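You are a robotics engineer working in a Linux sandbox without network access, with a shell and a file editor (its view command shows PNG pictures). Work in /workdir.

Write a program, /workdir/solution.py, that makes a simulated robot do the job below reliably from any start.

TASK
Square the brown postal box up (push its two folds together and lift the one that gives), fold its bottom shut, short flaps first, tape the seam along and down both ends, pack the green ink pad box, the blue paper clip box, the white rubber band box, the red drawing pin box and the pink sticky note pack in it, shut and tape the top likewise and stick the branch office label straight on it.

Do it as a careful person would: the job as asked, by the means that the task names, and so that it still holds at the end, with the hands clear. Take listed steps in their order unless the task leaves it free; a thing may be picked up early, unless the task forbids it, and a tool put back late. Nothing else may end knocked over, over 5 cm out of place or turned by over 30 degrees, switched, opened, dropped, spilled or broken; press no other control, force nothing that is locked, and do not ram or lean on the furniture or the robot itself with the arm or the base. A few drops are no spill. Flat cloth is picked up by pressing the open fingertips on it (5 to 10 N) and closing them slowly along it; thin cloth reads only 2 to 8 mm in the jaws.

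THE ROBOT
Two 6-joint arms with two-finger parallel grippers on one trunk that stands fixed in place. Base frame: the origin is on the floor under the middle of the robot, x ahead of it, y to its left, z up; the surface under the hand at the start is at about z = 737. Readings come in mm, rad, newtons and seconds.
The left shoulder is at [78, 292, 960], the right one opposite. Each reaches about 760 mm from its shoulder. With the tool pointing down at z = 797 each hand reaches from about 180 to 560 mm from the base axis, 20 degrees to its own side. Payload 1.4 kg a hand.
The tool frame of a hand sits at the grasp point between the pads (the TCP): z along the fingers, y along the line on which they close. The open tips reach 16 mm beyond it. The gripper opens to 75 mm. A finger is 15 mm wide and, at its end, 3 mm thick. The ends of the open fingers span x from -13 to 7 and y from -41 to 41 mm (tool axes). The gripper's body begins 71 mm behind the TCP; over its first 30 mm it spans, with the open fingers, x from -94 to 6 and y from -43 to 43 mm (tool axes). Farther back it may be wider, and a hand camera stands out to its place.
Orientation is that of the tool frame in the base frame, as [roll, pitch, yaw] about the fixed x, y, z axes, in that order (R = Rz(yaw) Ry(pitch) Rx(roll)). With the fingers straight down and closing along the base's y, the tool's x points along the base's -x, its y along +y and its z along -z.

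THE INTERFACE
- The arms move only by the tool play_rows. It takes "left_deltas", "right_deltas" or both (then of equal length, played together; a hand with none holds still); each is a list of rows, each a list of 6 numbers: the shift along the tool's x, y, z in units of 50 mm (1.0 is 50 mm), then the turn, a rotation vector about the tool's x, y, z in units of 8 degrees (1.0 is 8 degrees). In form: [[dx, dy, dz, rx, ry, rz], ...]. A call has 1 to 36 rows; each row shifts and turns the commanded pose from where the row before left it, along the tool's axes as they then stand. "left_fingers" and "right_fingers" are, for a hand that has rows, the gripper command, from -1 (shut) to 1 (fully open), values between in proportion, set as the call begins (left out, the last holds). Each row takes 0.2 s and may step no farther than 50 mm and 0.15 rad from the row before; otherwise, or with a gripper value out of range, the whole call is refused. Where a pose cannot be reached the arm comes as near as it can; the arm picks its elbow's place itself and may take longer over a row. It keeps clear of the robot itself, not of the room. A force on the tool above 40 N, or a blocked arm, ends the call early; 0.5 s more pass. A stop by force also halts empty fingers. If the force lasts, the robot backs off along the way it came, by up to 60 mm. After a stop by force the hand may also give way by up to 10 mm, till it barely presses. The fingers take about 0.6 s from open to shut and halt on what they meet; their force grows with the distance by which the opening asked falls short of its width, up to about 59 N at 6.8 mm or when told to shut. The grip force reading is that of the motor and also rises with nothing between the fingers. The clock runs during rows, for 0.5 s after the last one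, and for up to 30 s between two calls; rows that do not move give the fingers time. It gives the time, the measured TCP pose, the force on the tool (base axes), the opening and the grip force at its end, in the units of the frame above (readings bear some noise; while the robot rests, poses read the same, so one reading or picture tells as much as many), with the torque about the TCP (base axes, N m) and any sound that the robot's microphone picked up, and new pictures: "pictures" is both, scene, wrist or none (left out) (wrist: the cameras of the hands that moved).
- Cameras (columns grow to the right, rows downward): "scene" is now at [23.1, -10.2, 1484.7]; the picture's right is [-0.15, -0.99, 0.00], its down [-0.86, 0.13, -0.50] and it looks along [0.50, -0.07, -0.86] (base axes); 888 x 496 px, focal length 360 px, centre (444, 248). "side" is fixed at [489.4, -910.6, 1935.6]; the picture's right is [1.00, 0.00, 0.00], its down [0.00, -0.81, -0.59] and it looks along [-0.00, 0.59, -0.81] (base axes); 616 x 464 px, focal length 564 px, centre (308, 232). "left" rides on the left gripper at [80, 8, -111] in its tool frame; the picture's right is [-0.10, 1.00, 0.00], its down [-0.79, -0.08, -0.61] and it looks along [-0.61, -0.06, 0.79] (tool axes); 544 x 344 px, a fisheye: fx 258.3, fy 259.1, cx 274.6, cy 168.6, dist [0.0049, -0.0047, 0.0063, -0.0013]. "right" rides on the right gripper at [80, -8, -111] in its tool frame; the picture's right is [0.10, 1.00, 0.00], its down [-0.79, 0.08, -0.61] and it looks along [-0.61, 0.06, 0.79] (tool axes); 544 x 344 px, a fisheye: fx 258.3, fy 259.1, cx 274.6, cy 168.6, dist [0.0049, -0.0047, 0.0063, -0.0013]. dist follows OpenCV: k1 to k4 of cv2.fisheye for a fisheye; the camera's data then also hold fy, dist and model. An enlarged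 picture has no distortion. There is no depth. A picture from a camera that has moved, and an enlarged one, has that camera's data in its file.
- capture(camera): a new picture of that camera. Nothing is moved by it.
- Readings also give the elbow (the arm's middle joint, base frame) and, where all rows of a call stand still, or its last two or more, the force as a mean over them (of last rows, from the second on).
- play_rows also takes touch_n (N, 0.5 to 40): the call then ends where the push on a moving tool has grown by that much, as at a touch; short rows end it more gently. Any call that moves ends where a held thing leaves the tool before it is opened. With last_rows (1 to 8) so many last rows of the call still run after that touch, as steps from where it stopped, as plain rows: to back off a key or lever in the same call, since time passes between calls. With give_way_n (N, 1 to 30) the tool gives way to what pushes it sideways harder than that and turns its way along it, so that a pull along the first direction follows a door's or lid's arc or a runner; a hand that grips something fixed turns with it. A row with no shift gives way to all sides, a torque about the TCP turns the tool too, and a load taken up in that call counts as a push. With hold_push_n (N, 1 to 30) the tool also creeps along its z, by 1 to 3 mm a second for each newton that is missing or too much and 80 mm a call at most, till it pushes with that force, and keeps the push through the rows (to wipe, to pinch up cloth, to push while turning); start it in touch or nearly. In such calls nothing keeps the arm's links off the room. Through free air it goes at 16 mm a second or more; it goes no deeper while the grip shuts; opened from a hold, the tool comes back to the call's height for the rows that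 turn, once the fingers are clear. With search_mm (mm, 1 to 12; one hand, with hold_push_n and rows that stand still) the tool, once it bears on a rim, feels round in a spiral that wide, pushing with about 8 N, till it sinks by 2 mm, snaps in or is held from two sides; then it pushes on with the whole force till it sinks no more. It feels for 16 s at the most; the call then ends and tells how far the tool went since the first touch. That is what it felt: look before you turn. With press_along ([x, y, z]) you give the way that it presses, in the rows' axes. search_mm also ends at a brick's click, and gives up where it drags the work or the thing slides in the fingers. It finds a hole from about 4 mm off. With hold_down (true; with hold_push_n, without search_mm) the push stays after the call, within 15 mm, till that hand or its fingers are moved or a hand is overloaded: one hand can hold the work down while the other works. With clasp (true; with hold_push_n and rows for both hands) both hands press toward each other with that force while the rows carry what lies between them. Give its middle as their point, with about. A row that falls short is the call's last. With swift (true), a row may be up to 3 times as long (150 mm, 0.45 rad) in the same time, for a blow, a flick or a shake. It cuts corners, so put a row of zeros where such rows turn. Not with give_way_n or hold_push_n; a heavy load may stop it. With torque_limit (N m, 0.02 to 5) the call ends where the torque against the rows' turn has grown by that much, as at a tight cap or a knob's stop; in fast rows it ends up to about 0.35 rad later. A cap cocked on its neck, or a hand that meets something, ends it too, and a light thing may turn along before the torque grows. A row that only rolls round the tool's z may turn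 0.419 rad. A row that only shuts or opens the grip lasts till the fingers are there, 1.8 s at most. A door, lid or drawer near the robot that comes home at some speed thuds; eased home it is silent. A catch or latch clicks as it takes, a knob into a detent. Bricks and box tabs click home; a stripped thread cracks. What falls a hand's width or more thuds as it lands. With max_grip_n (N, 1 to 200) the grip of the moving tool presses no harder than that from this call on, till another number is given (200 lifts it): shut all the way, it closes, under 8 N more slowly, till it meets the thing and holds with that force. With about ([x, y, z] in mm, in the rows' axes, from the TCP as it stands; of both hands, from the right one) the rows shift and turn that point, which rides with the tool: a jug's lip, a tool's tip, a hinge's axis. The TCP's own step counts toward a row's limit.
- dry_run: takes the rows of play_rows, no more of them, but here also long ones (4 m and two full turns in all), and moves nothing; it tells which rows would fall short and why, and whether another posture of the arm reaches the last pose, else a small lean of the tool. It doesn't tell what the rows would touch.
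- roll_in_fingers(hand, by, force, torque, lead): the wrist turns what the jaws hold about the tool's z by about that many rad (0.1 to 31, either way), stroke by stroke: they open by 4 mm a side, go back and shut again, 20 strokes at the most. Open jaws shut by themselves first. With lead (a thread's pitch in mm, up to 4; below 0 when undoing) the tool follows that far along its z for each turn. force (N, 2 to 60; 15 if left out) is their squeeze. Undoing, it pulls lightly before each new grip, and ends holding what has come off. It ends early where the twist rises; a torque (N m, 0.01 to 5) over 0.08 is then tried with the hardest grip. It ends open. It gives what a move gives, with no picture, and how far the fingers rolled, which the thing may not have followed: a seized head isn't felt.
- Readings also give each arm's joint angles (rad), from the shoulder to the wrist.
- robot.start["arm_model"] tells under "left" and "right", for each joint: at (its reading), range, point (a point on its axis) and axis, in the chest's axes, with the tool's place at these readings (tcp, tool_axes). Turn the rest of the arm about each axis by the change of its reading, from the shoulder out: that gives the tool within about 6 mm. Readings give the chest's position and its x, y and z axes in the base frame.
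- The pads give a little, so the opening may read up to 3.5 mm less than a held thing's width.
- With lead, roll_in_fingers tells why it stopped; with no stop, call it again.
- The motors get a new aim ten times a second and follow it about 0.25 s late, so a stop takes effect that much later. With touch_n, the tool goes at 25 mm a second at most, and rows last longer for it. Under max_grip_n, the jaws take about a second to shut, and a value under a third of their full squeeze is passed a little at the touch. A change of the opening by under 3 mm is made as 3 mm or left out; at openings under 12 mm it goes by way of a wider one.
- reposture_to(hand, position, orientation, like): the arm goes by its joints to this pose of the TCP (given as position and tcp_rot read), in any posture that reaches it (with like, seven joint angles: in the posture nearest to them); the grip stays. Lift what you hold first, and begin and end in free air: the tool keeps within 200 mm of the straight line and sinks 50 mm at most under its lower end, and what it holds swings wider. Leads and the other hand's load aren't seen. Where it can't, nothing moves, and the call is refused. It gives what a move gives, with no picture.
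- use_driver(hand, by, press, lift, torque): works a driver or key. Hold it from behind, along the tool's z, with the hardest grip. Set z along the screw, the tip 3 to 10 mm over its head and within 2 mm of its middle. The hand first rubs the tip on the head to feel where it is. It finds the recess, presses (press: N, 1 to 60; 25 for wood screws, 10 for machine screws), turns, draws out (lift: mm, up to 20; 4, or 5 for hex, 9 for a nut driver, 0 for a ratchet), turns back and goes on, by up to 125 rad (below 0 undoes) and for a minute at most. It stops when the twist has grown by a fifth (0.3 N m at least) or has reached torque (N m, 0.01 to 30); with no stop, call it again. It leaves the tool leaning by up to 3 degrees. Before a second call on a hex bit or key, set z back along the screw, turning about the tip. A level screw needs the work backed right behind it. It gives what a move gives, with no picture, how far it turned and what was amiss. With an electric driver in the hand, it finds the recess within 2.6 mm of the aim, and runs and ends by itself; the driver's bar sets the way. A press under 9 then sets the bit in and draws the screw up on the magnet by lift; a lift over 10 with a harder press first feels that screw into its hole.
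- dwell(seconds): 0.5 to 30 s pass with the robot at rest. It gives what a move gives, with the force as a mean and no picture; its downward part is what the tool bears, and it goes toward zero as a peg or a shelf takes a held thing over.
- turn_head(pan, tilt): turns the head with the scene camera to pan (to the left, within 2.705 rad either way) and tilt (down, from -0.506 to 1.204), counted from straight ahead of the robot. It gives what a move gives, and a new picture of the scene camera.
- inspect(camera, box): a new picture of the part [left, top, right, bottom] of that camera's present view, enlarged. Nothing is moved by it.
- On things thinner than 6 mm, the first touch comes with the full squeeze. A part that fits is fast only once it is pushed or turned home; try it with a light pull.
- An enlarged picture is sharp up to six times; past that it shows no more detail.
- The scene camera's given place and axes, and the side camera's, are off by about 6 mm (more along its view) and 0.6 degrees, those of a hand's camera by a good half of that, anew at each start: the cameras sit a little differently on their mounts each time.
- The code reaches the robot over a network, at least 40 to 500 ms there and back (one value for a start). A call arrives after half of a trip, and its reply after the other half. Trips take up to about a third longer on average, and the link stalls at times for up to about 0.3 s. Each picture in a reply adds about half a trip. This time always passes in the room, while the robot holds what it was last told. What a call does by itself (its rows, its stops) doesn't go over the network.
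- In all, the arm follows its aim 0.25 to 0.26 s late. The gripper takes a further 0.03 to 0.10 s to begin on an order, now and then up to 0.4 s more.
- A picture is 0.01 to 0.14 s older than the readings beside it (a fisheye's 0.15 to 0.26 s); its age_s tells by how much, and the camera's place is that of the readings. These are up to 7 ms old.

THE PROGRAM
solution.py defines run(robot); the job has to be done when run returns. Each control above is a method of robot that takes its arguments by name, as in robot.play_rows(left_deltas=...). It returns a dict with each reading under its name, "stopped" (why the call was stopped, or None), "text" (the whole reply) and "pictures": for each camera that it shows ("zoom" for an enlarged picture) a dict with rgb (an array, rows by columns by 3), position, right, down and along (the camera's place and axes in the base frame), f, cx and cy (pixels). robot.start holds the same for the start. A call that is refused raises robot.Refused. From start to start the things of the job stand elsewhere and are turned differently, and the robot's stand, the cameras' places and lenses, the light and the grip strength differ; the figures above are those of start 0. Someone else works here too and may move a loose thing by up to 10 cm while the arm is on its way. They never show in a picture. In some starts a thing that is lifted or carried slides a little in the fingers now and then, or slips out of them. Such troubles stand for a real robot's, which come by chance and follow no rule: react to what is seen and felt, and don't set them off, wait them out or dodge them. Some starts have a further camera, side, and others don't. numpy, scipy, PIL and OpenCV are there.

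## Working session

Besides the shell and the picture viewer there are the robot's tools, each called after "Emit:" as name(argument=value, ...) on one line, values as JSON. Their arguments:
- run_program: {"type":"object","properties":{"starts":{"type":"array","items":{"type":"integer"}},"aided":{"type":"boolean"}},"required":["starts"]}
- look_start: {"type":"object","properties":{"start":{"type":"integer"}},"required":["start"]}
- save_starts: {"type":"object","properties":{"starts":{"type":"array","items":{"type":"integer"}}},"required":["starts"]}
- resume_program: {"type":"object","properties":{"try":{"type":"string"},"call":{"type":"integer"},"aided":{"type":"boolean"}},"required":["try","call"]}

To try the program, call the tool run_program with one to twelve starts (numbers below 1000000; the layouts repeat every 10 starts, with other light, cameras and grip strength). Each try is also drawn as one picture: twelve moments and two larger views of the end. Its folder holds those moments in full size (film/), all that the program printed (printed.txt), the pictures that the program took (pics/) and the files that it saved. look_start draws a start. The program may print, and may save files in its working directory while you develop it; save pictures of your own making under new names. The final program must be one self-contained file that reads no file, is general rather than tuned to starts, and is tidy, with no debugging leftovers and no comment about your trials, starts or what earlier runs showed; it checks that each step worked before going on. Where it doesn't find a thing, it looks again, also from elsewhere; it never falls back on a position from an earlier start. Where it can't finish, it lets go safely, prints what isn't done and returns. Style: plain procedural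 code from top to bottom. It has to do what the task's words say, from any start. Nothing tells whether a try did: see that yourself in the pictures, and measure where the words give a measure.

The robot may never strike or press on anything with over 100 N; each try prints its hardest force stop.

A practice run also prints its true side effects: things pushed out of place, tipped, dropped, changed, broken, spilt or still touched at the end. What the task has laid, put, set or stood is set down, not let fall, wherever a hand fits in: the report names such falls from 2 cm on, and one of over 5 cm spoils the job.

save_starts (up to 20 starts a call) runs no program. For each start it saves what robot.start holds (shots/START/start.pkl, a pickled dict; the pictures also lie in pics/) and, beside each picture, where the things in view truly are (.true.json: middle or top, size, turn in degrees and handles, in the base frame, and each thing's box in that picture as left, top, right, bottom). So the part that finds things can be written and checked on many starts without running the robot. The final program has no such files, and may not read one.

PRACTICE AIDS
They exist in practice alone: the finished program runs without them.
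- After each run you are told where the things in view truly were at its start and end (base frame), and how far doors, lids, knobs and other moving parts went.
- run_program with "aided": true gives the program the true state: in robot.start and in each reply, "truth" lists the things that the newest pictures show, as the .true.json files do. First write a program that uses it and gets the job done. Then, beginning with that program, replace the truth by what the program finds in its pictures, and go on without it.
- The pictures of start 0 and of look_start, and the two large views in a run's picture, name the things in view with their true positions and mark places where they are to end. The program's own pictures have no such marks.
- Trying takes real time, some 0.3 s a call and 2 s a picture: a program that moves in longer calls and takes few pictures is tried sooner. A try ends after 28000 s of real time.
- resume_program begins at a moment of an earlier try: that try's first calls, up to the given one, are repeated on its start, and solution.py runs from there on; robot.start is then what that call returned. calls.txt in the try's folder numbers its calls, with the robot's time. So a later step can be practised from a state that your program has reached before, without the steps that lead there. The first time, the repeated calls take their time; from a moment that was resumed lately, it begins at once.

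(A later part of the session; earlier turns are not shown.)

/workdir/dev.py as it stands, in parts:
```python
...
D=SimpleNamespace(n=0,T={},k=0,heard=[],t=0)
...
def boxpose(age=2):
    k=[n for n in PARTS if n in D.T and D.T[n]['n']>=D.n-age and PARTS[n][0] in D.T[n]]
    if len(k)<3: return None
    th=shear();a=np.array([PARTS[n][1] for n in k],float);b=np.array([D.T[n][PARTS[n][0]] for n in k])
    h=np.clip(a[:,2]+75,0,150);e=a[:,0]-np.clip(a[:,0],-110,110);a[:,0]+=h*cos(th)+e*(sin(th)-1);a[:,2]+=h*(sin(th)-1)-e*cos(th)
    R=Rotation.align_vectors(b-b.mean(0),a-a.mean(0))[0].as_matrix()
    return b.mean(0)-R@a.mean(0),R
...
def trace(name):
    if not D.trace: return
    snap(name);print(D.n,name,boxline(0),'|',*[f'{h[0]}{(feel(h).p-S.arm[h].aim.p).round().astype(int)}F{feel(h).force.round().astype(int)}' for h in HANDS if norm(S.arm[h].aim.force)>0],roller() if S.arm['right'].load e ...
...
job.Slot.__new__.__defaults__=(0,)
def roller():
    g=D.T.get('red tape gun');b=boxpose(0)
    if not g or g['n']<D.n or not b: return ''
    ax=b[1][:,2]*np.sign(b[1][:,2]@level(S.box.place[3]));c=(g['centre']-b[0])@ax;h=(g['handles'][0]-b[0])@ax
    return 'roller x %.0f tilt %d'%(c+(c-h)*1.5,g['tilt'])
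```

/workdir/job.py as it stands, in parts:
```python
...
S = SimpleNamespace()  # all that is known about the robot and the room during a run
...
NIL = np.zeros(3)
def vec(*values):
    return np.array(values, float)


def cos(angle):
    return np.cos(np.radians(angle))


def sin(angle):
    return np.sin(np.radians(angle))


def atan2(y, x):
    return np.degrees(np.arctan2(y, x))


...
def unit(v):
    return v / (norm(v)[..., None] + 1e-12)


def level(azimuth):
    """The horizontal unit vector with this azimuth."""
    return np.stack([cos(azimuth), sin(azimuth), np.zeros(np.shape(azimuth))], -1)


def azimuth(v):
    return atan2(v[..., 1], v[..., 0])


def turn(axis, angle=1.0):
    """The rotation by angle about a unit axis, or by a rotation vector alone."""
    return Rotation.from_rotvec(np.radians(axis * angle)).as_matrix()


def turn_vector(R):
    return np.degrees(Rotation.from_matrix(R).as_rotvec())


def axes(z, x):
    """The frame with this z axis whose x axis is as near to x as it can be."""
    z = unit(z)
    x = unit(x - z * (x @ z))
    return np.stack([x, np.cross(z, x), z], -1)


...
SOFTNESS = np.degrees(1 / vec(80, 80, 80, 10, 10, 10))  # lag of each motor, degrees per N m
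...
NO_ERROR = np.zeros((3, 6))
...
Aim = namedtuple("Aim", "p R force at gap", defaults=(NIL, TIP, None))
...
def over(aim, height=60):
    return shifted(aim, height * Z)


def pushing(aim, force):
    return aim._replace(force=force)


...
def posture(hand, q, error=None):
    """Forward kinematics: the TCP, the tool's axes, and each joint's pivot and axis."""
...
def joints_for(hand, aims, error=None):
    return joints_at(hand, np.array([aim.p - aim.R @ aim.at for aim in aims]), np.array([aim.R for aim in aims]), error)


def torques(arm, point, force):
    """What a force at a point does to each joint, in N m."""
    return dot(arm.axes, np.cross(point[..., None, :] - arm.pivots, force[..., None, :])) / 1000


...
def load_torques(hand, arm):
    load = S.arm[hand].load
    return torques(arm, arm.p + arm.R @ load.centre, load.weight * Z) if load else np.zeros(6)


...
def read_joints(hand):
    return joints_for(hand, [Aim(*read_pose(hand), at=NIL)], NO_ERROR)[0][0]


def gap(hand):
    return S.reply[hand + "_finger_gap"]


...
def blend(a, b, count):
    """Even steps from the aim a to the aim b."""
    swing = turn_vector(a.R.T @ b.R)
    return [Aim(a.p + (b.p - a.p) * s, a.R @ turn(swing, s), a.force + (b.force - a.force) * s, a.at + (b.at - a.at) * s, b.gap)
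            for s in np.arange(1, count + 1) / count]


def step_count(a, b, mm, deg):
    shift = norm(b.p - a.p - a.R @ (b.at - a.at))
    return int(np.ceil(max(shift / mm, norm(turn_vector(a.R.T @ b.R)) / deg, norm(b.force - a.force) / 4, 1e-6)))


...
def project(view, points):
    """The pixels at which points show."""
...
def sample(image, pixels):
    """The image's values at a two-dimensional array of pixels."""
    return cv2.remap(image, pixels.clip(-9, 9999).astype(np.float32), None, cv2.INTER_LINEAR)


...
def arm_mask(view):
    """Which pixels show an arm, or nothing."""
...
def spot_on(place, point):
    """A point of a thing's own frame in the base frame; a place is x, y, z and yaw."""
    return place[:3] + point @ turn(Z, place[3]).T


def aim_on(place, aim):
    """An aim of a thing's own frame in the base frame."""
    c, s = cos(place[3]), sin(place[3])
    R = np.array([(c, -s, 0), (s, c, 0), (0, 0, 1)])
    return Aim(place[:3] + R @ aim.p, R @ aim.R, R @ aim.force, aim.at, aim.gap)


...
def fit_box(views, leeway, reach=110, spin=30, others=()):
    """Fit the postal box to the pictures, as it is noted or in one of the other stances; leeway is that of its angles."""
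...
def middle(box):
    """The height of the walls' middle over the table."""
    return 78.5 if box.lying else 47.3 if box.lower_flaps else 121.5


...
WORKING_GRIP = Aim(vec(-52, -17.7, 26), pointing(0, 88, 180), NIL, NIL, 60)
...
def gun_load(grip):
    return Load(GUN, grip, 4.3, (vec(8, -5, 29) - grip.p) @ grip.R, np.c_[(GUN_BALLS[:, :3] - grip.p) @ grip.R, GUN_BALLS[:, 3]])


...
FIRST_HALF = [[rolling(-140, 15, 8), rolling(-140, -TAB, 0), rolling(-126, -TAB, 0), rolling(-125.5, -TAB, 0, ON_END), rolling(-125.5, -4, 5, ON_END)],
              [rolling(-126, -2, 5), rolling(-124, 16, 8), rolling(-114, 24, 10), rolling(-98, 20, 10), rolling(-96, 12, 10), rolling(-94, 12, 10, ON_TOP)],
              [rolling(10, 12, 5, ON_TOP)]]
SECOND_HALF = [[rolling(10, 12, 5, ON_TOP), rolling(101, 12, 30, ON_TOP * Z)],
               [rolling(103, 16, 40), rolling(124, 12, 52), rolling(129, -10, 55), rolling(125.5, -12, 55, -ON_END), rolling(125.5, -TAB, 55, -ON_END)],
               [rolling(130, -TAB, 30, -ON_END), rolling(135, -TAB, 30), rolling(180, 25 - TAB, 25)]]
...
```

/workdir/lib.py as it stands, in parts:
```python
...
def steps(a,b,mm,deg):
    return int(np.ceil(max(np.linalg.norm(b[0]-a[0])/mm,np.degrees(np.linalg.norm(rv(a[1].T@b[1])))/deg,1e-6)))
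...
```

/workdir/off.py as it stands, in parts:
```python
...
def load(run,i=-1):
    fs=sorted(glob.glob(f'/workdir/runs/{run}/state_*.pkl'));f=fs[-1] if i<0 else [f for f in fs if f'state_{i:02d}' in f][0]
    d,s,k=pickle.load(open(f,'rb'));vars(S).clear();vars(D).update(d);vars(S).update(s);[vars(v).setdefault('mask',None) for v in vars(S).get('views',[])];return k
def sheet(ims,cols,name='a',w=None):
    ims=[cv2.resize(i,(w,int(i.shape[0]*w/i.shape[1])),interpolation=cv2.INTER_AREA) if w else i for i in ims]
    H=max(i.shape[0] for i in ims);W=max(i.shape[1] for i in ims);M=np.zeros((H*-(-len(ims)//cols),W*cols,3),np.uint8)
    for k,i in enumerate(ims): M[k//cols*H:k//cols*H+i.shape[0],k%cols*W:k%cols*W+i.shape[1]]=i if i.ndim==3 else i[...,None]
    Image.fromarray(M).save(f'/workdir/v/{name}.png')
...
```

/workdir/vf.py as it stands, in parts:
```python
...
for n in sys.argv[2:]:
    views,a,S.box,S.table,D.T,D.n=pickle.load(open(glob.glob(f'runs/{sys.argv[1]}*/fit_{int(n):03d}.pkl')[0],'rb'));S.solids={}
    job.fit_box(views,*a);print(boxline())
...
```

```bash
cd /workdir; python3 - <<'EOF'
s=open('dev.py').read()
i=s.index('def roller():')
s=s[:i]+'''def roller():
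    g=D.T.get('red tape gun');b=boxpose(0)
    if not g or g['n']<D.n or not b: return ''
    ax=b[1][:,2]*np.sign(b[1][:,2]@level(S.box.place[3]));R=turn(Z,azimuth(ax));c=(g['centre']-b[0])@R;h=(g['handles'][0]-b[0])@R
    lean=atan2((h-c)[1],(h-c)[2])-10.7;G=axes(-X,-cos(lean)*Z-sin(lean)*Y);r=c+G@vec(141.5,-50.5,0)-47.3*Z
    return 'roller %.0f %.0f %.0f lean %.0f tilt %d gap %.1f'%(c[0]+(c-h)[0]*1.5,r[1],r[2],lean,g['tilt'],gap('right'))
'''
open('dev.py','w').write(s)
EOF
cat > exp.py <<'EOF'
from dev import *
def setup(steps):
    D.patience=0;ra=job.roll_along;N=[0]
    def roll_along(leg,hold):
        N[0]+=1
        if N[0]!=5: return ra(leg,hold)
        print()
        for a in leg[:3]: ra([a],hold);trace('c')
        u=unit(leg[3].force)
        for z,fs in ((0,(2,4.5)),(-10,(4.5,)),(-20,(4.5,5.5)),(-30,(5.5,7)),(-43,(7,))):
            for f in fs: print(z,f,end='');ra([pushing(over(leg[3],z),f*u)],hold);trace('e')
        return 'rip'
    job.roll_along=roll_along
    return steps[:9]
EOF
cat solution.py
```

```text
import sys,os; sys.path.insert(0,'/workdir'); sys.dont_write_bytecode=True
os.environ.setdefault('OMP_NUM_THREADS','1')
import dev
def run(robot): dev.run(robot)
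```

Emit:
resume_program(try="102_start24", call=154, aided=true)

```text
start 24: the program ran to its end; ended at 608 s after 74 calls; force stops 0; side effects: none; picture: runs/103_start24/film.png
truly, at the start (base frame, mm): brown postal box middle [543.0, 242.0, 744.0], turned -80.0 degrees; green ink pad box middle [467.0, 529.0, 761.0], turned -76.0 degrees; brown postal box inside top [504.0, 236.0, 820.0], turned -80.0 degrees; blue paper clip box middle [360.0, 503.0, 763.0], turned -76.0 degrees; white rubber band box middle [555.0, 457.0, 765.0], turned -76.0 degrees; red drawing pin box middle [378.0, 414.0, 764.0], turned -76.0 degrees; pink sticky note pack middle [463.0, 435.0, 766.0], turned -76.0 degrees; branch office label middle [691.0, -253.0, 817.0], turned -83.0 degrees; brown postal box back bottom flap middle [485.0, 80.0, 753.0], turned to 0.0 degrees (shut 90.0, open 0.0); goods board middle [457.0, 480.0, 746.0], turned -76.0 degrees; brown postal box left bottom flap middle [459.0, 264.0, 750.0], turned to 0.0 degrees (shut 90.0, open 0.0); brown postal box front bottom flap middle [460.0, 228.0, 744.0], turned to 0.0 degrees (shut 90.0, open 0.0); brown postal box back wall middle [568.0, 94.0, 753.0], turned to 178.0 degrees (shut 90.0, open 0.0); brown postal box left wall middle [537.0, 277.0, 750.0], turned to 2.0 degrees (shut 90.0, open 0.0); red tape gun middle [603.0, -110.0, 771.0], turned 15.0 degrees
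truly, at the end (base frame, mm): brown postal box middle [483.0, 10.0, 863.0], turned -23.0 degrees; green ink pad box middle [467.0, 529.0, 761.0], turned -76.0 degrees; brown postal box inside top [513.0, 81.0, 903.0], turned -23.0 degrees; blue paper clip box middle [360.0, 503.0, 763.0], turned -76.0 degrees; white rubber band box middle [555.0, 457.0, 765.0], turned -76.0 degrees; red drawing pin box middle [378.0, 414.0, 764.0], turned -76.0 degrees; pink sticky note pack middle [463.0, 435.0, 766.0], turned -76.0 degrees; branch office label middle [691.0, -253.0, 817.0], turned -83.0 degrees; brown postal box front bottom flap middle [498.0, 45.0, 909.0], turned to 90.2 degrees (shut 90.0, open 0.0); brown postal box left bottom flap middle [445.0, 109.0, 905.0], turned to 90.0 degrees (shut 90.0, open 0.0); brown postal box right bottom flap middle [581.0, 52.0, 905.0], turned to 90.0 degrees (shut 90.0, open 0.0); brown postal box left wall middle [410.0, 124.0, 863.0], turned to 89.7 degrees (shut 90.0, open 0.0); brown postal box right wall middle [616.0, 38.0, 863.0], turned to 89.7 degrees (shut 90.0, open 0.0); brown postal box back bottom flap middle [528.0, 116.0, 909.0], turned to 90.3 degrees (shut 90.0, open 0.0); brown postal box front top flap middle [483.0, 9.0, 780.0], turned to -1.0 degrees (shut 90.0, open 0.0); red tape gun middle [571.0, -227.0, 771.0], turned 75.0 degrees
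truly, parts that move: brown postal box back bottom flap turns from 90 (shut) to 0 (open) degrees: 0 at the start, -12.8 to 90.3 on the way, 90.3 at the end; brown postal box left bottom flap turns from 90 (shut) to 0 (open) degrees: 0 at the start, 0 to 109.7 on the way, 90 at the end; brown postal box front bottom flap turns from 90 (shut) to 0 (open) degrees: 0 at the start, -0.9 to 90.4 on the way, 90.2 at the end; brown postal box back wall turns from 90 (shut) to 0 (open) degrees: 178 at the start, 45 to 178 on the way, 90.3 at the end; brown postal box left wall turns from 90 (shut) to 0 (open) degrees: 2 at the start, 2 to 135 on the way, 89.7 at the end; brown postal box back top flap turns from 90 (shut) to 0 (open) degrees: 0 at the start, -3 to 2.8 on the way, 1.6 at the end; brown postal box front top flap turns from 90 (shut) to 0 (open) degrees: 0 at the start, -1 to 5.4 on the way, -1 at the end; brown postal box left top flap turns from 90 (shut) to 0 (open) degrees: 0 at the start, 0 to 0 on the way, 0 at the end
```

```bash
cd /workdir; sed -n '/line up/,$p' runs/103*/out.txt | sed 's/w=89 bb=90 fb=90 lb=90 rb=90//' | cut -c1-300
```

```text
   line up [-0.9 -2.1  0.7 -0. ] [ 7.5 -0.6  4.8 -1.3] q 0.11
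185 held [-1.3 -3.7  1.9] yaw+0.4  | l[-3  3 -3]F[  1  -1 -22] roller 2 -126 2 lean 6 tilt 89 gap 21.8
   leg [  0.  -4. -14.] r   leg [ 0.  1. -2.] r   leg [-1.  3. -2.] rrr189 half [-1.7 -3.9  1.9] yaw+0.5  | l[-2  3 -3]F[  1  -1 -22] r[-4  0 -2]F[-1  1 -6] roller -4 16 12 lean 4 tilt 90 gap 21.8
   leg [-1. -1. -1.] rrr
   leg [-2.  5. -6.] 195 c [ 0.2 -4.1  1.9] yaw+0.4  | l[ 1 -5  3]F[ -2   2 -18] roller -4 110 13 lean 39 tilt 90 gap 21.8
   leg [-2.  2. -6.] 197 c [ 0.2 -4.1  1.9] yaw+0.4  | l[ 1 -5  3]F[ -2   2 -18] roller -4 128 7 lean 51 tilt 90 gap 21.8
   leg [-4.  1. -5.] 199 c [ 0.2 -4.1  1.9] yaw+0.4  | l[ 1 -5  3]F[ -2   2 -18] roller -3 134 -14 lean 54 tilt 90 gap 21.8
0 2   leg [-4. -4. -0.] r201 e [ 0.2 -4.1  1.9] yaw+0.4  | l[ 1 -5  3]F[ -4   3 -18] r[ 2 -5  0]F[3 0 0] roller -7 126 -12 lean 55 tilt 90 gap 21.8
0 4.5   leg [-3. -4. -0.] 203 e [ 0.2 -4.1  1.9] yaw+0.4  | l[-6 -9  3]F[ -5   4 -19] r[ 2 -5  0]F[ 4 -1  0] roller -7 126 -12 lean 55 tilt 90 gap 21.8
-10 4.5   leg [-3. -4.  1.] 205 e [ 0.2 -4.1  1.9] yaw+0.4  | l[ -8 -10   3]F[ -4   4 -20] r[ 3 -4  1]F[ 4 -1  0] roller -5 126 -21 lean 55 tilt 90 gap 21.8
-20 4.5   leg [-4. -4.  0.] 207 e [ 0.2 -4.1  1.9] yaw+0.4  | l[ -8 -10   3]F[ -4   4 -20] r[ 2 -5  0]F[ 4 -2  0] roller -6 125 -31 lean 55 tilt 90 gap 21.8
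-20 5.5   leg [-3. -4. -0.] r209 e [ 0.2 -4.1  1.9] yaw+0.4  | l[-10 -11   2]F[ -5   4 -20] r[ 2 -4  0]F[ 5 -2  0] roller -4 126 -32 lean 55 tilt 90 gap 21.8
-30 5.5   leg [-3. -4.  3.] 211 e [ 0.2 -4.1  1.9] yaw+0.4  | l[-10 -11   2]F[ -5   4 -20] r[ 3 -4  3]F[ 5 -2  0] roller -5 126 -39 lean 55 tilt 90 gap 21.8
-30 7   leg [-2. -4.  3.] 213 e [ 0.2 -4.1  1.9] yaw+0.4  | l[-25 -14   0]F[ -5   4 -21] r[ 3 -4  3]F[ 6 -3  1] roller -5 126 -39 lean 55 tilt 90 gap 21.8
-43 7   leg [-3. -4.  2.] r215 e [ 0.2 -4.1  1.9] yaw+0.4  | l[-25 -14   0]F[ -4   4 -21] r[ 3 -4  2]F[ 6 -3  1] roller -5 126 -53 lean 55 tilt 90 gap 21.8
   leg [ 1. -2. -4.] snap217 taped [ 2.8 -4.1  1.9] yaw+0.5  | l[-10 -11   3]F[  0   1 -20] roller -6 184 -34 lean 24 tilt 91 gap 21.8
   box [508  81  67  90  89  89  90  90] moved [1 0 0] q 0.23  227    true [ 2.  -3.6  1.9] yaw+0.6 
   tape [0 0 1] 1.0 1.4   tape [0 1 0] 1.0 1.2== end call 228 t 607.2
heard 186:r 187:r 188:rrr 193:rrr 200:r 208:r 214:r 216:snap
```

```bash
cd /workdir; ls runs/102_start22/film runs/102_start22/*.png | tr '\n' ' ' | sed 's#runs/102_start22/##g'; for s in 22 25 29 27; do echo; echo $s; grep -h "leg\|tape \[" runs/102_start$s/out.txt | grep -v find | sed 's/[0-9]* \(half\|taped\).*roller/ roller/' | cut -c1-200; done
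```

```text
034_35.png 037_98.png 039_alone.png 041_over.png 051_raised.png 064_push.png 078_push.png 087_short.png 091_rolled.png 099_near.png 109_held.png 112_far.png 122_carried.png 133_carried.png 166_held.png 170_half.png 177_taped.png 197_carried.png 208_carried.png 218_carried.png 237_in.png 256_in.png 276_in.png 296_in.png 316_in.png 327_carried.png 339_push.png 353_push.png 362_short.png 366_rolled.png 374_near.png 384_held.png 387_far.png 397_carried.png 407_carried.png 425_held.png 429_half.png 436_taped.png 475_carried.png 491_label.png 502_labelled.png film.png  film: 00_0s.png 01_46s.png 02_97s.png 03_148s.png 04_215s.png 05_304s.png 06_389s.png 07_542s.png 08_744s.png 09_980s.png 10_1094s.png 11_1271s.png 
22
   leg [  0.  -2. -10.] r   leg [ 1. -1.  4.] r   leg [ 1. -0.  5.] rrr roller x 5 tilt 90
   leg [-1. -3.  4.] rrr   leg [ 0.  4. -1.] rr   leg [ 0. -2.  0.] snap roller x -3 tilt 90
   tape [0 0 1] 1.0 1.3   tape [0 0 1] 1.0 1.4   tape [0 1 0] 1.0 1.7== 9 overturn call 188 t 504.7
   leg [ 5. -2. -4.] rsnapr   leg [6. 0. 0.] r   leg [1. 5. 1.] rrr roller x 3 tilt 90
   leg [-2.  2.  1.] rr   leg [-2. -0.  4.] rsnapr   leg [2. 3. 1.] rsnap roller x 3 tilt 91
   tape [0 0 1] 1.0 1.3   tape [0 1 0] 1.0 1.1== 22 put_gun_home call 447 t 1129.4

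25
   leg [ -1.  -1. -12.] r   leg [ 1. -0. -1.] r   leg [ 2.  2. -1.] rrr roller x 9 tilt 90
   leg [ 2. -0.  1.] rrr   leg [-2.  2. -4.] r   leg [ 1.  0. -2.] snap roller x 1 tilt 91
   tape [0 0 1] 1.0 1.3   tape [0 0 1] 1.0 1.3   tape [0 1 0] 1.0 1.6== 9 overturn call 197 t 569.7
   leg [-2.  3. -5.] rsnapr   leg [-1.  1.  1.] r   leg [1. 3. 2.] rrr roller x 1 tilt 90
   leg [ 2. -3.  2.] rr   leg [0. 6. 1.] rrsnapr   leg [-0.  1. -1.] rsnap roller x -1 tilt 91
   tape [0 0 1] 1.0 1.2   tape [0 1 0] 1.0 1.2   tape [ 0 -1  0] 1.0 1.0== 22 put_gun_home call 472 t 1275.9

29
   leg [-1. -2. -6.] r   leg [0. 3. 1.] r   leg [1. 4. 1.] rrr roller x 7 tilt 91
   leg [1. 3. 3.] rr   leg [ 1.  4. -2.] r   leg [ 2.  2. -1.] snap roller x 0 tilt 92
   tape [0 0 1] 1.0 1.4   tape [0 0 1] 1.0 1.5   tape [0 1 0] 1.0 1.5== 9 overturn call 186 t 534.6
   leg [ -2.  -2. -13.] rsnapr   leg [ 4. -0. -3.] r   leg [ 2.  6. -2.] rrr roller x 4 tilt 90
   leg [-1.  5.  0.] rr   leg [-2.  1. -0.] rsnapr   leg [-1.  3. -6.] rsnap roller x 1 tilt 90
   tape [0 0 1] 1.0 1.3   tape [0 0 1] 1.0 1.2   tape [0 1 0] 1.0 1.0== 22 put_gun_home call 491 t 1299.1

27
   leg [-1. -0. -5.] r   leg [ 3. -2.  4.] r   leg [ 1. -0.  5.] rrr roller x 9 tilt 91
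   leg [ 4. -4.  5.] rrr   leg [4. 7. 1.] r   leg [ 1. -0.  0.] snap roller x 2 tilt 92
   tape [0 0 1] 1.0 1.3   tape [0 1 0] 1.0 1.5== 9 overturn call 194 t 516.9
```

```bash
cd /workdir; cat > ends.py <<'EOF'
"""python3 ends.py run fitnumbers : rectified views of both ends of the box"""
from off import *
ims=[]
for n in sys.argv[2:]:
    views,a,S.box,S.table,D.T,D.n=pickle.load(open(glob.glob(f'runs/{sys.argv[1]}*/fit_{int(n):03d}.pkl')[0],'rb'));S.solids={}
    with contextlib.redirect_stdout(None): job.fit_box(views,*a)
    mid=S.box.place+vec(0,0,middle(S.box),0)
    for end in (Y,-Y):
        g=spot_on(mid,114*end+np.arange(60,-60,-1.)[:,None,None]*Z+np.arange(-90,90.)[:,None]*X)
        f=[unit(v.p-g[60,90])@turn(Z,mid[3])@end*sample(np.float32(~arm_mask(v)),project(v,g)).mean() for v in views];v=views[int(np.argmax(f))]
        im=np.uint8(sample(np.float32(v.rgb),project(v,g))*1.6*(max(f)>0.05)).copy();cv2.putText(im,f'{n} {"LR"[int(end[1]<0)]} {max(f):.1f}',(2,116),0,.4,(0,255,0));ims.append(im)
sheet(ims,6)
EOF
python3 ends.py 102_start24 202 207 242 248 282 $(ls runs/102_start24/fit_* | sed 's/.*fit_//;s/.pkl//' | awk '$1>283 && $1<330') 566 605 641
```

```text
(no output)
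```

View /workdir/v/a.png

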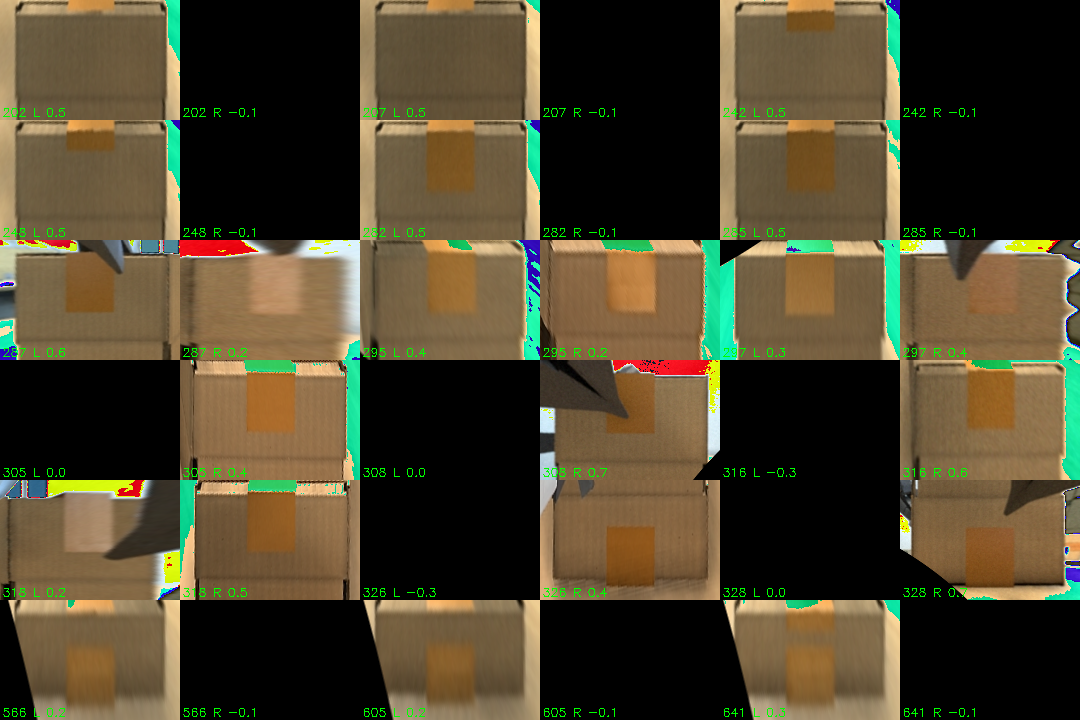

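```bash
cd /workdir; sed -n '322,329p' runs/102_start21/calls.txt | cut -c1-400; sed -n '/== 8/,/== 9/p;/== 21/,$p' runs/102_start27/out.txt | grep -v "leg\|held\|span" | cut -c1-260; grep -n "PLATFORM\|MAST" src/*.py; python3 - <<'EOF'
import pickle
d=pickle.load(open('/workdir/shots/0/start.pkl','rb'))
print([j['range'] for j in d['arm_model']['right']['joints']] if 'joints' in d['arm_model']['right'] else d['arm_model']['right'])
EOF
```

```text
322 867.3 s play_rows
323 875.5 s play_rows
324 878.2 s play_rows
325 881.0 s play_rows
326 882.3 s play_rows
327 884.2 s play_rows
328 885.0 s reposture_to
329 885.0 s inspect
== 8 tape_seam call 126 t 349.0
   find tape  [ 369.1 -329.8  733.3  -10.8] m 0.62 q 0.32
   stays [ 2.2 -0.1 -1.2 -0.8] q 0.36
   find branc [ 343.6 -508.5  734.5   15.4] m 0.83 q 0.54
   gun gap 21.9
   box [443 -54  51  88  51  39  86  91] moved [0 0 0] q 0.33  144    true [-0.1  0.6 -0.1] yaw-0.2 w=89 bb=39 fb=51 lb=87 rb=86
   find tape  [ 246.6 -377.   733.1   59.7] m 0.65 q 0.32
   stays [-0.9 -4.  -2.5 -0.1] q 0.27
   find branc [ 343.  -508.8  736.5   15.8] m 0.77 q 0.46
149 TEXT ["right hand out of reach, approached as far as the arm can: row 2 (row 2: the arm would meet the robot's body; short by 7.0 mm and 0.0 rad)"]
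Trouble with taping the bottom: an arm did not follow its aim.
150   in tape_seam take_gun move play
151 trouble [-0.1  0.7 -0.1] yaw-0.2 w=89 bb=39 lb=87 | 
153 TEXT ["right hand out of reach, approached as far as the arm can: row 1 (row 1: the arm would meet the robot's body; short by 4.0 mm and 0.017 rad)"]
Trouble with letting go: an arm did not follow its aim.
   box [443 -54  51  88  52  39  86  91] moved [0 0 0] q 0.32  158    true [ 0.   0.5 -0.1] yaw-0.3 w=89 bb=39 fb=51 lb=87 rb=86
   find tape  [ 246.5 -377.3  732.9   59.7] m 0.62 q 0.32
   stays [-1.6 -3.6 -3.  -0.9] q 0.26
   find branc [ 343.1 -508.8  736.5   15.5] m 0.74 q 0.47
   gun gap 21.9
   line up [ 0.7 -2.5  0.6 -0.8] [-5.9  0.3 -1.6 -1.4] q 0.22
   box [443 -54  50  90  89  88  90  90] moved [ 0  0 -1] q 0.26  193    true [ 0.7 -0.8 -0.1] yaw+0.2 w=89 bb=90 fb=90 lb=90 rb=90
   tape [0 0 1] 1.0 1.3   tape [0 1 0] 1.0 1.5== 9 overturn call 194 t 516.9
== 21 tape_seam call 414 t 1050.3
   find tape  [ 246.4 -374.2  732.1   55.7] m 0.59 q 0.31
   stays [ 0.1 -3.6 -0.3  0.6] q 0.28
   find branc [ 343.1 -508.8  737.    15.8] m 0.81 q 0.51
420 TEXT ["right hand out of reach, approached as far as the arm can: row 1 (row 1: the arm would meet the robot's body; short by 10.0 mm and 0.0 rad)"]
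Trouble with taping the top: an arm did not follow its aim.
421   in tape_seam take_gun move play
422 trouble [ 0.4 -1.7  0.3] yaw+0.1 w=89 bt=50 ft=38 lt=86 | 
424 STOPPED stopped in row 2 (right hand): the arm was blocked (arm near the robot's body); the commanded pose is now the measured one
424 TEXT ["right hand out of reach, approached as far as the arm can: row 1 (row 1: the arm would meet the robot's body; short by 3.0 mm and 0.017 rad)"]
Trouble with letting go: stopped in row 2 (right hand): the arm was blocked (arm near the robot's body); the commanded pose is now the measured one.
   box [456 -53  45  90  51  38  86  86] moved [0 0 0] q 0.35  430    true [ 0.7 -1.6  0.2] yaw-0.0 w=89 bb=90 lb=89 bt=50 ft=38 lt=86 rt=87
   find tape  [ 246.6 -374.2  732.4   55.9] m 0.65 q 0.31
433 TEXT ["right hand out of reach, approached as far as the arm can: row 20 (row 20: the arm would meet the robot's body; short by 6.0 mm and 0.07 rad)"]
   stays [-1.  -3.9 -3.  -0.5] q 0.28
   find branc [ 343.  -508.9  736.9   16.1] m 0.81 q 0.50
437 TEXT ["right hand out of reach, approached as far as the arm can: row 1 (row 1: the arm would meet the robot's body; short by 12.0 mm and 0.0 rad)"]
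Trouble with taping the top: an arm did not follow its aim.
438   in tape_seam take_gun move play
439 trouble [ 0.6 -1.6  0. ] yaw-0.1 w=89 bb=90 bt=50 lt=86 | 
441 TEXT ["right hand out of reach, approached as far as the arm can: row 1 (row 1: the arm would meet the robot's body; short by 4.0 mm and 0.017 rad)"]
Trouble with letting go: an arm did not follow its aim.
   box [456 -53  45  90  51  38  86  86] moved [0 0 0] q 0.36  447    true [ 0.7 -1.6  0.2] yaw+0.1 w=89 bb=90 lb=89 bt=50 ft=38 lt=86 rt=87
   find tape  [ 246.4 -373.8  732.6   55.8] m 0.65 q 0.31
450 TEXT ["right hand out of reach, approached as far as the arm can: row 20 (row 20: the arm would meet the robot's body; short by 5.0 mm and 0.07 rad)"]
   stays [-1.  -4.  -3.  -0.4] q 0.28
   find branc [ 343.3 -508.8  736.5   15.9] m 0.81 q 0.51
454 TEXT ["right hand out of reach, approached as far as the arm can: row 1 (row 1: the arm would meet the robot's body; short by 12.0 mm and 0.0 rad)"]
Trouble with taping the top: an arm did not follow its aim.
455   in tape_seam take_gun move play
456 trouble [ 0.7 -1.6  0.3] yaw+0.1 w=89 bt=50 ft=38 lt=86 | 
   box [456 -53  45  90  50  38  86  86] moved [0 0 0] q 0.35  461    true [ 0.6 -1.6  0.2] yaw+0.1 w=89 bb=90 lb=89 bt=50 ft=38 lt=86 rt=87
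   find tape  [ 246.6 -373.7  732.3   56.1] m 0.64 q 0.31
   stays [-0.5 -4.9 -2.9  0. ] q 0.27
   find branc [ 343.2 -509.   736.6   16.2] m 0.80 q 0.48
466 TEXT ["right hand out of reach, approached as far as the arm can: row 2 (row 2: the arm would meet the robot's body; short by 9.0 mm and 0.0 rad)"]
Trouble with taping the top: an arm did not follow its aim.
467   in tape_seam take_gun move play
468 trouble [ 0.5 -1.6  0. ] yaw+0.1 w=89 bb=90 bt=50 lt=86 | 
ENOUGH Error
heard 173:r 174:r 175:rrr 180:rrr 181:r 182:snap
src/90_main.py:3:PLATFORM, MAST = (-36, 0, 412, 860, 0, 870), (-10, 0, 90, 90, 0, 1500)
src/90_main.py:14:    S.solids = {"robot": solids_of([PLATFORM, MAST], np.zeros(4)),
{'at': [0.8039, 0.35535, 0.0, 1.51634, 1.26659, 1.57708, 0.78889], 'range': [[-2.58309, 3.01942], [-1.53589, 2.05949], [0.0, 0.0], [0.03491, 3.05433], [-1.53589, 1.53589], [0.03491, 3.10669], [-2.05949, 2.05949]], 'point': [[60.0, -300.0, -40.9], [73.9, -285.6, 0.0], [73.9, -285.6, 0.0], [137.6, -219.4, 247.5], [312.3, -38.2, 232.2], [339.9, -9.6, 158.3], [312.7, -38.1, 122.9]], 'axis': [[0.0, 0.0, 1.0], [-0.72, 0.6939, 0.0], [0.0, 0.0, 0.0], [-0.72, 0.6939, 0.0], [-0.72, 0.6939, 0.0], [-0.6939, -0.72, -0.0033], [0.0068, -0.0019, -1.0]], 'slides': [False, False, False, False, False, False, False], 'tcp': [269.6, -39.0, -8.4], 'tool_axes': [[-0.9999, -0.015, -0.0068], [-0.015, 0.9999, -0.002], [0.0068, -0.0019, -1.0]]}
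```

```bash
cd /workdir; cat > exp.py <<'EOF'
from dev import *
def setup(steps):
    def probe():
        h='right';q0=vec(0,10,90,60,90,0)
        def go(q):
            P=posture(h,q,NO_ERROR);goal=Aim(P.p,P.R,at=NIL);last=S.arm[h].sent;rows=[]
            for pose in blend(last,goal,step_count(last,goal,30,7))+[goal]*3:
                rows.append(np.r_[(pose.p-last.p)@last.R/50,turn_vector(last.R.T@pose.R)/8].tolist());last=pose
            S.reply=S.robot.play_rows(right_deltas=rows);S.arm[h].sent=goal
            print(q,np.degrees(S.reply['right_joint angles'])[[0,1,3,4,5,6]])
        def home(q):
            P=posture(h,q,NO_ERROR);S.robot.reposture_to(hand=h,position=P.p.tolist(),orientation=Rotation.from_matrix(P.R).as_euler('xyz').tolist());S.arm[h].sent=Aim(P.p,P.R,at=NIL)
        for j,vals in ((5,(110,114,115,116,117,118)),(5,(-110,-115,-117,-118)),(3,(80,85,86,87,88))):
            q=q0.copy();q[j]=vals[0]*.95;home(q)
            for v in vals: q[j]=v;go(q)
    return [('p',probe)]
EOF
python3 - <<'EOF'
from off import *
load('102_start24',9)
S.box.place[3]=67
top=S.box.place+vec(0,0,middle(S.box)+47.3,0)
aims=[aim_on(top,a) for a in sum(FIRST_HALF+SECOND_HALF,[])]
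S.arm['right'].load=gun_load(WORKING_GRIP)
q=joints_for('right',aims)[0];P=posture('right',q)
eff=torques(P,np.array([a.p for a in aims]),np.array([a.force for a in aims]))+load_torques('right',P)
print(S.arm['right'].error[0]);print(np.c_[q-S.arm['right'].error[0]+SOFTNESS*eff,eff[:,3:]])
EOF
```

```text
[0.1 0.2 0.5 1.3 1.4 3.1]
[[ 18.4  48.   42.5  -7.3  40.4 -14.2  -0.9  -0.   -0.1]
 [ 16.2  56.3  43.7 -16.1  37.8  -6.1  -0.8  -0.   -0.1]
 [ 17.1  52.3  51.2 -19.7  38.7  -6.   -0.8  -0.   -0.1]
 [ 18.8  52.4  52.1 -15.   34.3   0.1   0.   -0.8   1. ]
 [ 20.2  46.8  50.   -7.9  36.   -4.9  -0.   -0.8   1. ]
 [ 18.5  46.9  48.6 -12.1  40.3 -11.1  -0.9  -0.   -0.1]
 [ 19.6  43.6  50.3 -10.7  41.5 -14.1  -0.9  -0.   -0.1]
 [ 21.   39.5  55.7 -12.2  43.  -16.   -0.9  -0.   -0.1]
 [ 22.2  36.1  62.3 -15.6  44.2 -15.9  -0.9  -0.   -0.1]
 [ 22.4  35.6  64.8 -17.7  44.4 -15.9  -0.9  -0.   -0.1]
 [ 22.9  37.9  67.5 -10.2  43.8 -14.2   0.4  -0.2   0.2]
 [ 30.4  24.8  87.5 -17.8  51.1  -9.2   0.4  -0.2   0.1]
 [ 30.4  24.8  87.5 -17.8  51.1  -9.2   0.4  -0.2   0.1]
 [ 55.1   8.1 113.4 -27.5  77.8 -31.7   0.5  -0.    0.3]
 [ 61.3   5.7 115.3 -40.1  84.4 -44.9  -1.    0.   -0.3]
 [ 71.    9.  120.6 -48.4  94.4 -56.9  -1.    0.   -0.4]
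 [ 73.2  13.2 123.8 -55.7  96.7 -59.9  -1.    0.   -0.4]
 [ 71.   13.4 124.2 -55.8 100.4 -64.1  -0.9   0.8  -1.1]
 [ 71.   20.2 127.7 -65.9 100.4 -64.1  -0.9   0.8  -1.1]
 [ 57.9  11.1 121.7 -52.5  86.8 -40.4  -1.2   0.8  -1.3]
 [ 60.4  11.  122.  -51.8  83.2 -34.6  -1.    0.   -0.3]
 [ 64.3   7.1 118.4 -44.1  86.9 -29.3  -1.    0.   -0.2]]
```

Emit:
run_program(starts=[24], aided=true)

```text
start 24: the program ran to its end; ended at 29 s after 18 calls; force stops 0; side effects: none; picture: runs/104_start24/film.png
truly, at the start (base frame, mm): brown postal box middle [543.0, 242.0, 744.0], turned -80.0 degrees; green ink pad box middle [467.0, 529.0, 761.0], turned -76.0 degrees; brown postal box inside top [504.0, 236.0, 820.0], turned -80.0 degrees; blue paper clip box middle [360.0, 503.0, 763.0], turned -76.0 degrees; white rubber band box middle [555.0, 457.0, 765.0], turned -76.0 degrees; red drawing pin box middle [378.0, 414.0, 764.0], turned -76.0 degrees; pink sticky note pack middle [463.0, 435.0, 766.0], turned -76.0 degrees; branch office label middle [691.0, -253.0, 817.0], turned -83.0 degrees; brown postal box back bottom flap middle [485.0, 80.0, 753.0], turned to 0.0 degrees (shut 90.0, open 0.0); goods board middle [457.0, 480.0, 746.0], turned -76.0 degrees; brown postal box left bottom flap middle [459.0, 264.0, 750.0], turned to 0.0 degrees (shut 90.0, open 0.0); brown postal box front bottom flap middle [460.0, 228.0, 744.0], turned to 0.0 degrees (shut 90.0, open 0.0); brown postal box back wall middle [568.0, 94.0, 753.0], turned to 178.0 degrees (shut 90.0, open 0.0); brown postal box left wall middle [537.0, 277.0, 750.0], turned to 2.0 degrees (shut 90.0, open 0.0); red tape gun middle [603.0, -110.0, 771.0], turned 15.0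 degrees
truly, at the end (base frame, mm): brown postal box middle [543.0, 242.0, 744.0], turned -80.0 degrees; green ink pad box middle [467.0, 529.0, 761.0], turned -76.0 degrees; brown postal box inside top [504.0, 236.0, 820.0], turned -80.0 degrees; blue paper clip box middle [360.0, 503.0, 763.0], turned -76.0 degrees; white rubber band box middle [555.0, 457.0, 765.0], turned -76.0 degrees; red drawing pin box middle [378.0, 414.0, 764.0], turned -76.0 degrees; pink sticky note pack middle [463.0, 435.0, 766.0], turned -76.0 degrees; branch office label middle [691.0, -253.0, 817.0], turned -83.0 degrees; goods board middle [457.0, 480.0, 746.0], turned -76.0 degrees; brown postal box left bottom flap middle [459.0, 264.0, 750.0], turned to 0.0 degrees (shut 90.0, open 0.0); brown postal box front bottom flap middle [460.0, 228.0, 744.0], turned to 0.0 degrees (shut 90.0, open 0.0); brown postal box left wall middle [537.0, 277.0, 750.0], turned to 2.0 degrees (shut 90.0, open 0.0); red tape gun middle [603.0, -110.0, 771.0], turned 15.0 degrees
truly, parts that move: brown postal box back bottom flap turns from 90 (shut) to 0 (open) degrees: 0 at the start, 0 to 0 on the way, 0 at the end; brown postal box left bottom flap turns from 90 (shut) to 0 (open) degrees: 0 at the start, 0 to 0 on the way, 0 at the end; brown postal box front bottom flap turns from 90 (shut) to 0 (open) degrees: 0 at the start, 0 to 0 on the way, 0 at the end; brown postal box back wall turns from 90 (shut) to 0 (open) degrees: 178 at the start, 178 to 178 on the way, 178 at the end; brown postal box left wall turns from 90 (shut) to 0 (open) degrees: 2 at the start, 2 to 2 on the way, 2 at the end
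```

```bash
cd /workdir; cat runs/104*/out.txt | cut -c1-220
```

```text
== 0 probe call 0 t 0.0
[  0.  10.  90.  60.  90. 110.] [  0.1  11.   89.3  60.8  90.4 109.4]
[  0.  10.  90.  60.  90. 114.] [  0.   11.   89.3  60.8  90.3 113.3]
[  0.  10.  90.  60.  90. 115.] [  0.1  11.   89.3  60.8  90.4 114.4]
[  0.  10.  90.  60.  90. 116.] [  0.1  11.   89.3  60.8  90.4 115.4]
[  0.  10.  90.  60.  90. 117.] [  0.   11.   89.3  60.8  90.4 116.4]
[  0.  10.  90.  60.  90. 118.] [ -0.1  11.   89.3  60.8  90.3 116.6]
[   0.   10.   90.   60.   90. -110.] [   0.1   11.    89.5   60.6   90.4 -109.3]
[   0.   10.   90.   60.   90. -115.] [   0.    11.    89.5   60.6   90.3 -114.2]
[   0.   10.   90.   60.   90. -117.] [   0.1   11.    89.5   60.6   90.3 -116.2]
[   0.   10.   90.   60.   90. -118.] [   0.1   11.    89.5   60.6   90.3 -117. ]
[ 0. 10. 90. 80. 90.  0.] [ 0.  11.  89.5 79.5 90.2 -0.6]
[ 0. 10. 90. 85. 90.  0.] [ 0.1 11.  89.5 84.3 90.2 -0.6]
[ 0. 10. 90. 86. 90.  0.] [ 0.  11.  89.5 85.2 90.2 -0.6]
[ 0. 10. 90. 87. 90.  0.] [ 0.  11.  89.5 86.1 90.1 -0.6]
[ 0. 10. 90. 88. 90.  0.] [ 0.  10.9 89.6 86.7 90.1 -0.6]
== end call 18 t 28.4
```

```bash
cd /workdir; python3 - <<'EOF'
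from off import *
for r in ('102_start22','102_start29','102_start24','102_start21'):
    print(r)
    for f in sorted(glob.glob(f'runs/{r}/state_*.pkl')):
        i=int(f.split('state_')[1][:2])
        if i not in (1,4,8,9,11,16,21,22,23): continue
        load(r,i)
        print(i,*[joints_for(h,[S.arm[h].sent],NO_ERROR)[0][0]-read_joints(h)-FRICTION*S.arm[h].heading.clip(-1,1) for h in HANDS])
load('102_start21',8)
a=aim_on(vec(483.9,-254.1,749.1,64.3),WORKING_GRIP);print(joints_for('right',[a,over(a)]),S.arm['right'].error[0])
EOF
cat src/90_main.py
```

```text
102_start22
1 [-0.1  0.2 -0.5 -0.1 -0.2 -0.3] [-0.2 -0.  -0.4  0.3  0.2 -0.1]
4 [-0.3  0.4 -0.5  0.4 -0.3 -0.5] [-0.   0.  -0.2 -0.1 -0.3  0.1]
8 [-0.1 -0.6 -0.3  0.6  0.  -0.3] [ 0.2  0.1  0.1 -0.3 -0.1  0.2]
9 [ 0.5 -0.   0.3  0.2  0.1 -0.2] [ 0.4 -1.   1.4 -1.6 -0.1  0.3]
11 [ 0.3 -0.8  1.  -0.7  0.5  0.2] [ 0.1 -0.1 -0.3  0.4  0.2  0.2]
16 [-0.  -0.9  0.1  0.6  0.4 -0.4] [-0.9  0.3 -0.4  0.4 -0.2 -0.6]
21 [ 0.4 -0.4  0.3 -0.9  0.7  0.4] [-0.1  0.1 -0.2  0.3  0.2  0.2]
22 [ 0.1 -0.6  0.7 -0.7  0.4  0.3] [-0.3 -0.2 -0.4  0.4  0.2 -0.1]
23 [ 0.6 -0.3  1.1 -1.1  0.9  0.6] [-0.   0.1 -0.   0.1  0.6  0.5]
102_start29
1 [-0.   0.   0.1  0.   0.1  0.3] [-0.  -0.2  0.  -0.1 -0.1 -0.1]
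4 [-0.  -0.5  0.2  0.1 -0.4 -0.1] [-0.3  0.1 -0.1  0.1 -0.2  0.1]
8 [-0.1 -0.4  0.1  0.3 -0.2 -0.2] [-0.4  0.5 -0.6  0.5 -0.3 -0.5]
9 [ 0.1 -1.   1.3 -0.5  0.4  0.1] [-0.3  0.3 -0.9  0.5 -0.5 -0.6]
11 [-0.1 -0.3  0.4 -0.5 -0.5 -0.3] [-0.5 -0.2 -0.4  0.3 -0.4 -0.4]
16 [-0.1 -1.3 -0.1  1.  -0.2  0.1] [-0.8 -0.1  0.1 -0.3 -1.  -0.7]
21 [-0.3 -0.6  1.3 -0.5 -0.4  0.2] [-0.6 -0.6  0.3 -0.  -0.7 -0.7]
22 [-0.4 -0.5  0.6 -0.3 -0.2 -0. ] [-0.7  0.4 -1.2  0.1 -0.7 -0.8]
23 [-0.5  0.5  0.2 -0.3 -0.4 -0.1] [-0.5  1.1 -2.   0.7 -0.7 -0.4]
102_start24
1 [-0.2 -0.1 -0.3  0.1  0.1  0. ] [-0.2  0.  -0.4  0.3 -0.1 -0.1]
4 [-0.1 -0.4 -0.1  0.2 -0.3 -0.3] [ 0.1 -0.2 -0.2  0.5 -0.1  0.1]
8 [-0.   0.2 -0.5  0.1 -0.  -0.3] [-0.2  0.1 -1.   1.  -0.4 -0. ]
9 [-0.4 -0.1 -0.1 -0.   0.1 -0.4] [-0.3  0.4 -0.8  0.3 -0.1 -0.1]
11 [ 0.1 -0.1 -0.2  0.4 -0.2 -0.3] [-0.  -0.  -0.   0.1 -0.   0.4]
16 [ 0.1 -0.8  0.2  0.8 -0.   0.4] [ 0.2  0.1  0.6 -0.9  0.2  0.1]
21 [ 0.   0.  -0.2  0.3 -0.3 -0.3] [ 0.2  0.3 -0.7  0.5 -0.2  0.4]
102_start21
1 [-0.  -0.  -0.6  0.2  0.   0. ] [-0.2 -0.1 -0.5  0.4 -0.2 -0.2]
4 [-0.2 -0.5 -0.2  0.4 -0.5 -0.1] [ 0.3 -0.5  0.7 -0.7  0.   0.6]
8 [ 0.1 -0.5  0.2  0.3 -0.2 -0. ] [-0.1  0.5 -1.4  1.1 -0.   0.2]
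(array([[ -8.1,  41.5,  98.6,  40. ,  88.4, 107.6],
       [ -8.1,  34.9,  94.3,  50.9,  88.4, 107.6]]), array([10.4, 10.4])) [ 0.4  0.5  0.1  1.4  2.1 -0. ]
# ---------------------------------------------------------------- the job

PLATFORM, MAST = (-36, 0, 412, 860, 0, 870), (-10, 0, 90, 90, 0, 1500)


def begin(robot):
    S.robot, S.reply, S.scene_error = robot, robot.start, NO_ERROR
    S.arm = {hand: SimpleNamespace(error=USUAL_ERROR, load=None, gap=gap(hand), heading=np.zeros(6),
                                   sent=Aim(*read_pose(hand), at=NIL)) for hand in HANDS}
    for hand in HANDS:
        take_over(hand)
    S.view = {camera: view_of(robot.start["pictures"][camera], camera) for camera in HANDS + ("scene",)}
    S.table = 825  # until the table has been seen, keep well above it and short of its far half
    S.solids = {"robot": solids_of([PLATFORM, MAST], np.zeros(4)),
                "card": solids_of([(750, 0, 400, 900, 0, 1020)], np.zeros(4))}
    S.place, S.box_seen, S.heard, S.rubbing = {}, None, "", None
    S.random, S.squeeze = np.random.default_rng(0), 18


def let_go():
    """After a mishap, take the hands off the box, and put back what they still hold."""
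    for hand in HANDS:
        arm, now = S.arm[hand], shifted(feel(hand, NIL), NIL)
        if arm.load and gap(hand) < 10:
            if arm.load.thing is not LABEL:
                S.place[arm.load.thing.name] = np.r_[now.p[:2], S.table, 0]
            arm.load = None
        way = [opened(now, 0 if arm.load else min(75, gap(hand) + 12))]
        while len(way) < 14 and clearance({hand: cover(hand, joints_for(hand, way[-1:])[0])})[0] < 15:
            steps = [shifted(way[-1], 15 * unit(Z - back * now.R[:, 2])) for back in sorted((0, 0.7, 2), reverse=len(way) < 3)]
            way.append(easiest((rate({hand: [step]}, S.solids.keys() - {"robot"}, step) for step in steps), enough=2).choice)
        move({hand: way[:1] + list(itertools.takewhile(lambda aim: joints_for(hand, [aim])[1][0] > 0, way[1:]))}, mm=12)
    for hand in HANDS:
        if S.arm[hand].load:
            put_back(hand)


def stand_up():
    if S.box.lying:
        carry(place_for(azimuth(S.home), (), 90).choice if S.box.lower_flaps else place_for(azimuth(S.home), FOLDING, 90).choice, 90)
    if S.box.lying:
        raise Failed("the box still lies on its side")


def turn_for_taping():
    bring_box(azimuth(S.home) + 55, plan_taping)


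def overturn():
    if not S.box.lower_flaps:
        bring_box(azimuth(S.home) + 20, lambda box: plan_overturning(box, box.place))
        carry(place_for(S.box.place[3], (), 180).choice, 180)
    stand_up()
    if not S.box.lower_flaps:
        raise Failed("the box still stands bottom up")


def set_for_packing():
    S.packing = packing_order()
    bring_box(azimuth(S.home), plan_all_packing)


def shutting(end):
    return [(f"creasing the right {end} flap", crease_short_flap, "right", "left"),
            (f"creasing the left {end} flap", crease_short_flap, "left", "right"),
            (f"folding the near {end} flap", fold_near_flap),
            (f"folding the far {end} flap", fold_far_flap),
            (f"turning the box for taping its {end}", turn_for_taping),
            (f"taping the {end}", tape_seam)]


STEPS = [("looking round", survey),
         ("squaring the box up", square_up),
         ("standing it bottom up", stand_up),
         *shutting("bottom"),
         ("turning the box over", overturn),
         ("setting it for packing", set_for_packing),
         *[(f"packing thing {index + 1} of {len(GOODS)}", pack_next) for index in range(len(GOODS))],
         *shutting("top"),
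         ("putting the tape gun back", put_gun_home),
         ("sticking the label on", stick_label)]
ATTEMPTS = 4


def recover(name, mishap):
    """Tell of a mishap and get the hands clear."""
    print(f"Trouble with {name}: {mishap}.")
    troubled()  # DEV
    for _ in range(3):
        try:
            return let_go()
        except (Failed, S.robot.Refused) as further:
            print(f"Trouble with letting go: {further}.")


def carried_out(name, step, *arguments):
    """Try a step until it has worked. Tells whether it did."""
    for _ in range(ATTEMPTS):
        try:
            step(*arguments)
            return True
        except (Failed, S.robot.Refused) as mishap:
            recover(name, mishap)
    return False


def run(robot):
    begin(robot)
    undone, stuck = [], False
    for name, step, *arguments in STEPS:
        if stuck or not carried_out(name, step, *arguments):
            undone.append(name)
            stuck = stuck or step is not put_gun_home
    carried_out("taking the hands away", travel, {hand: resting(hand) for hand in HANDS})
    print("Not done: " + "; ".join(undone) + "." if undone else "The parcel is packed, taped and labelled.")
```

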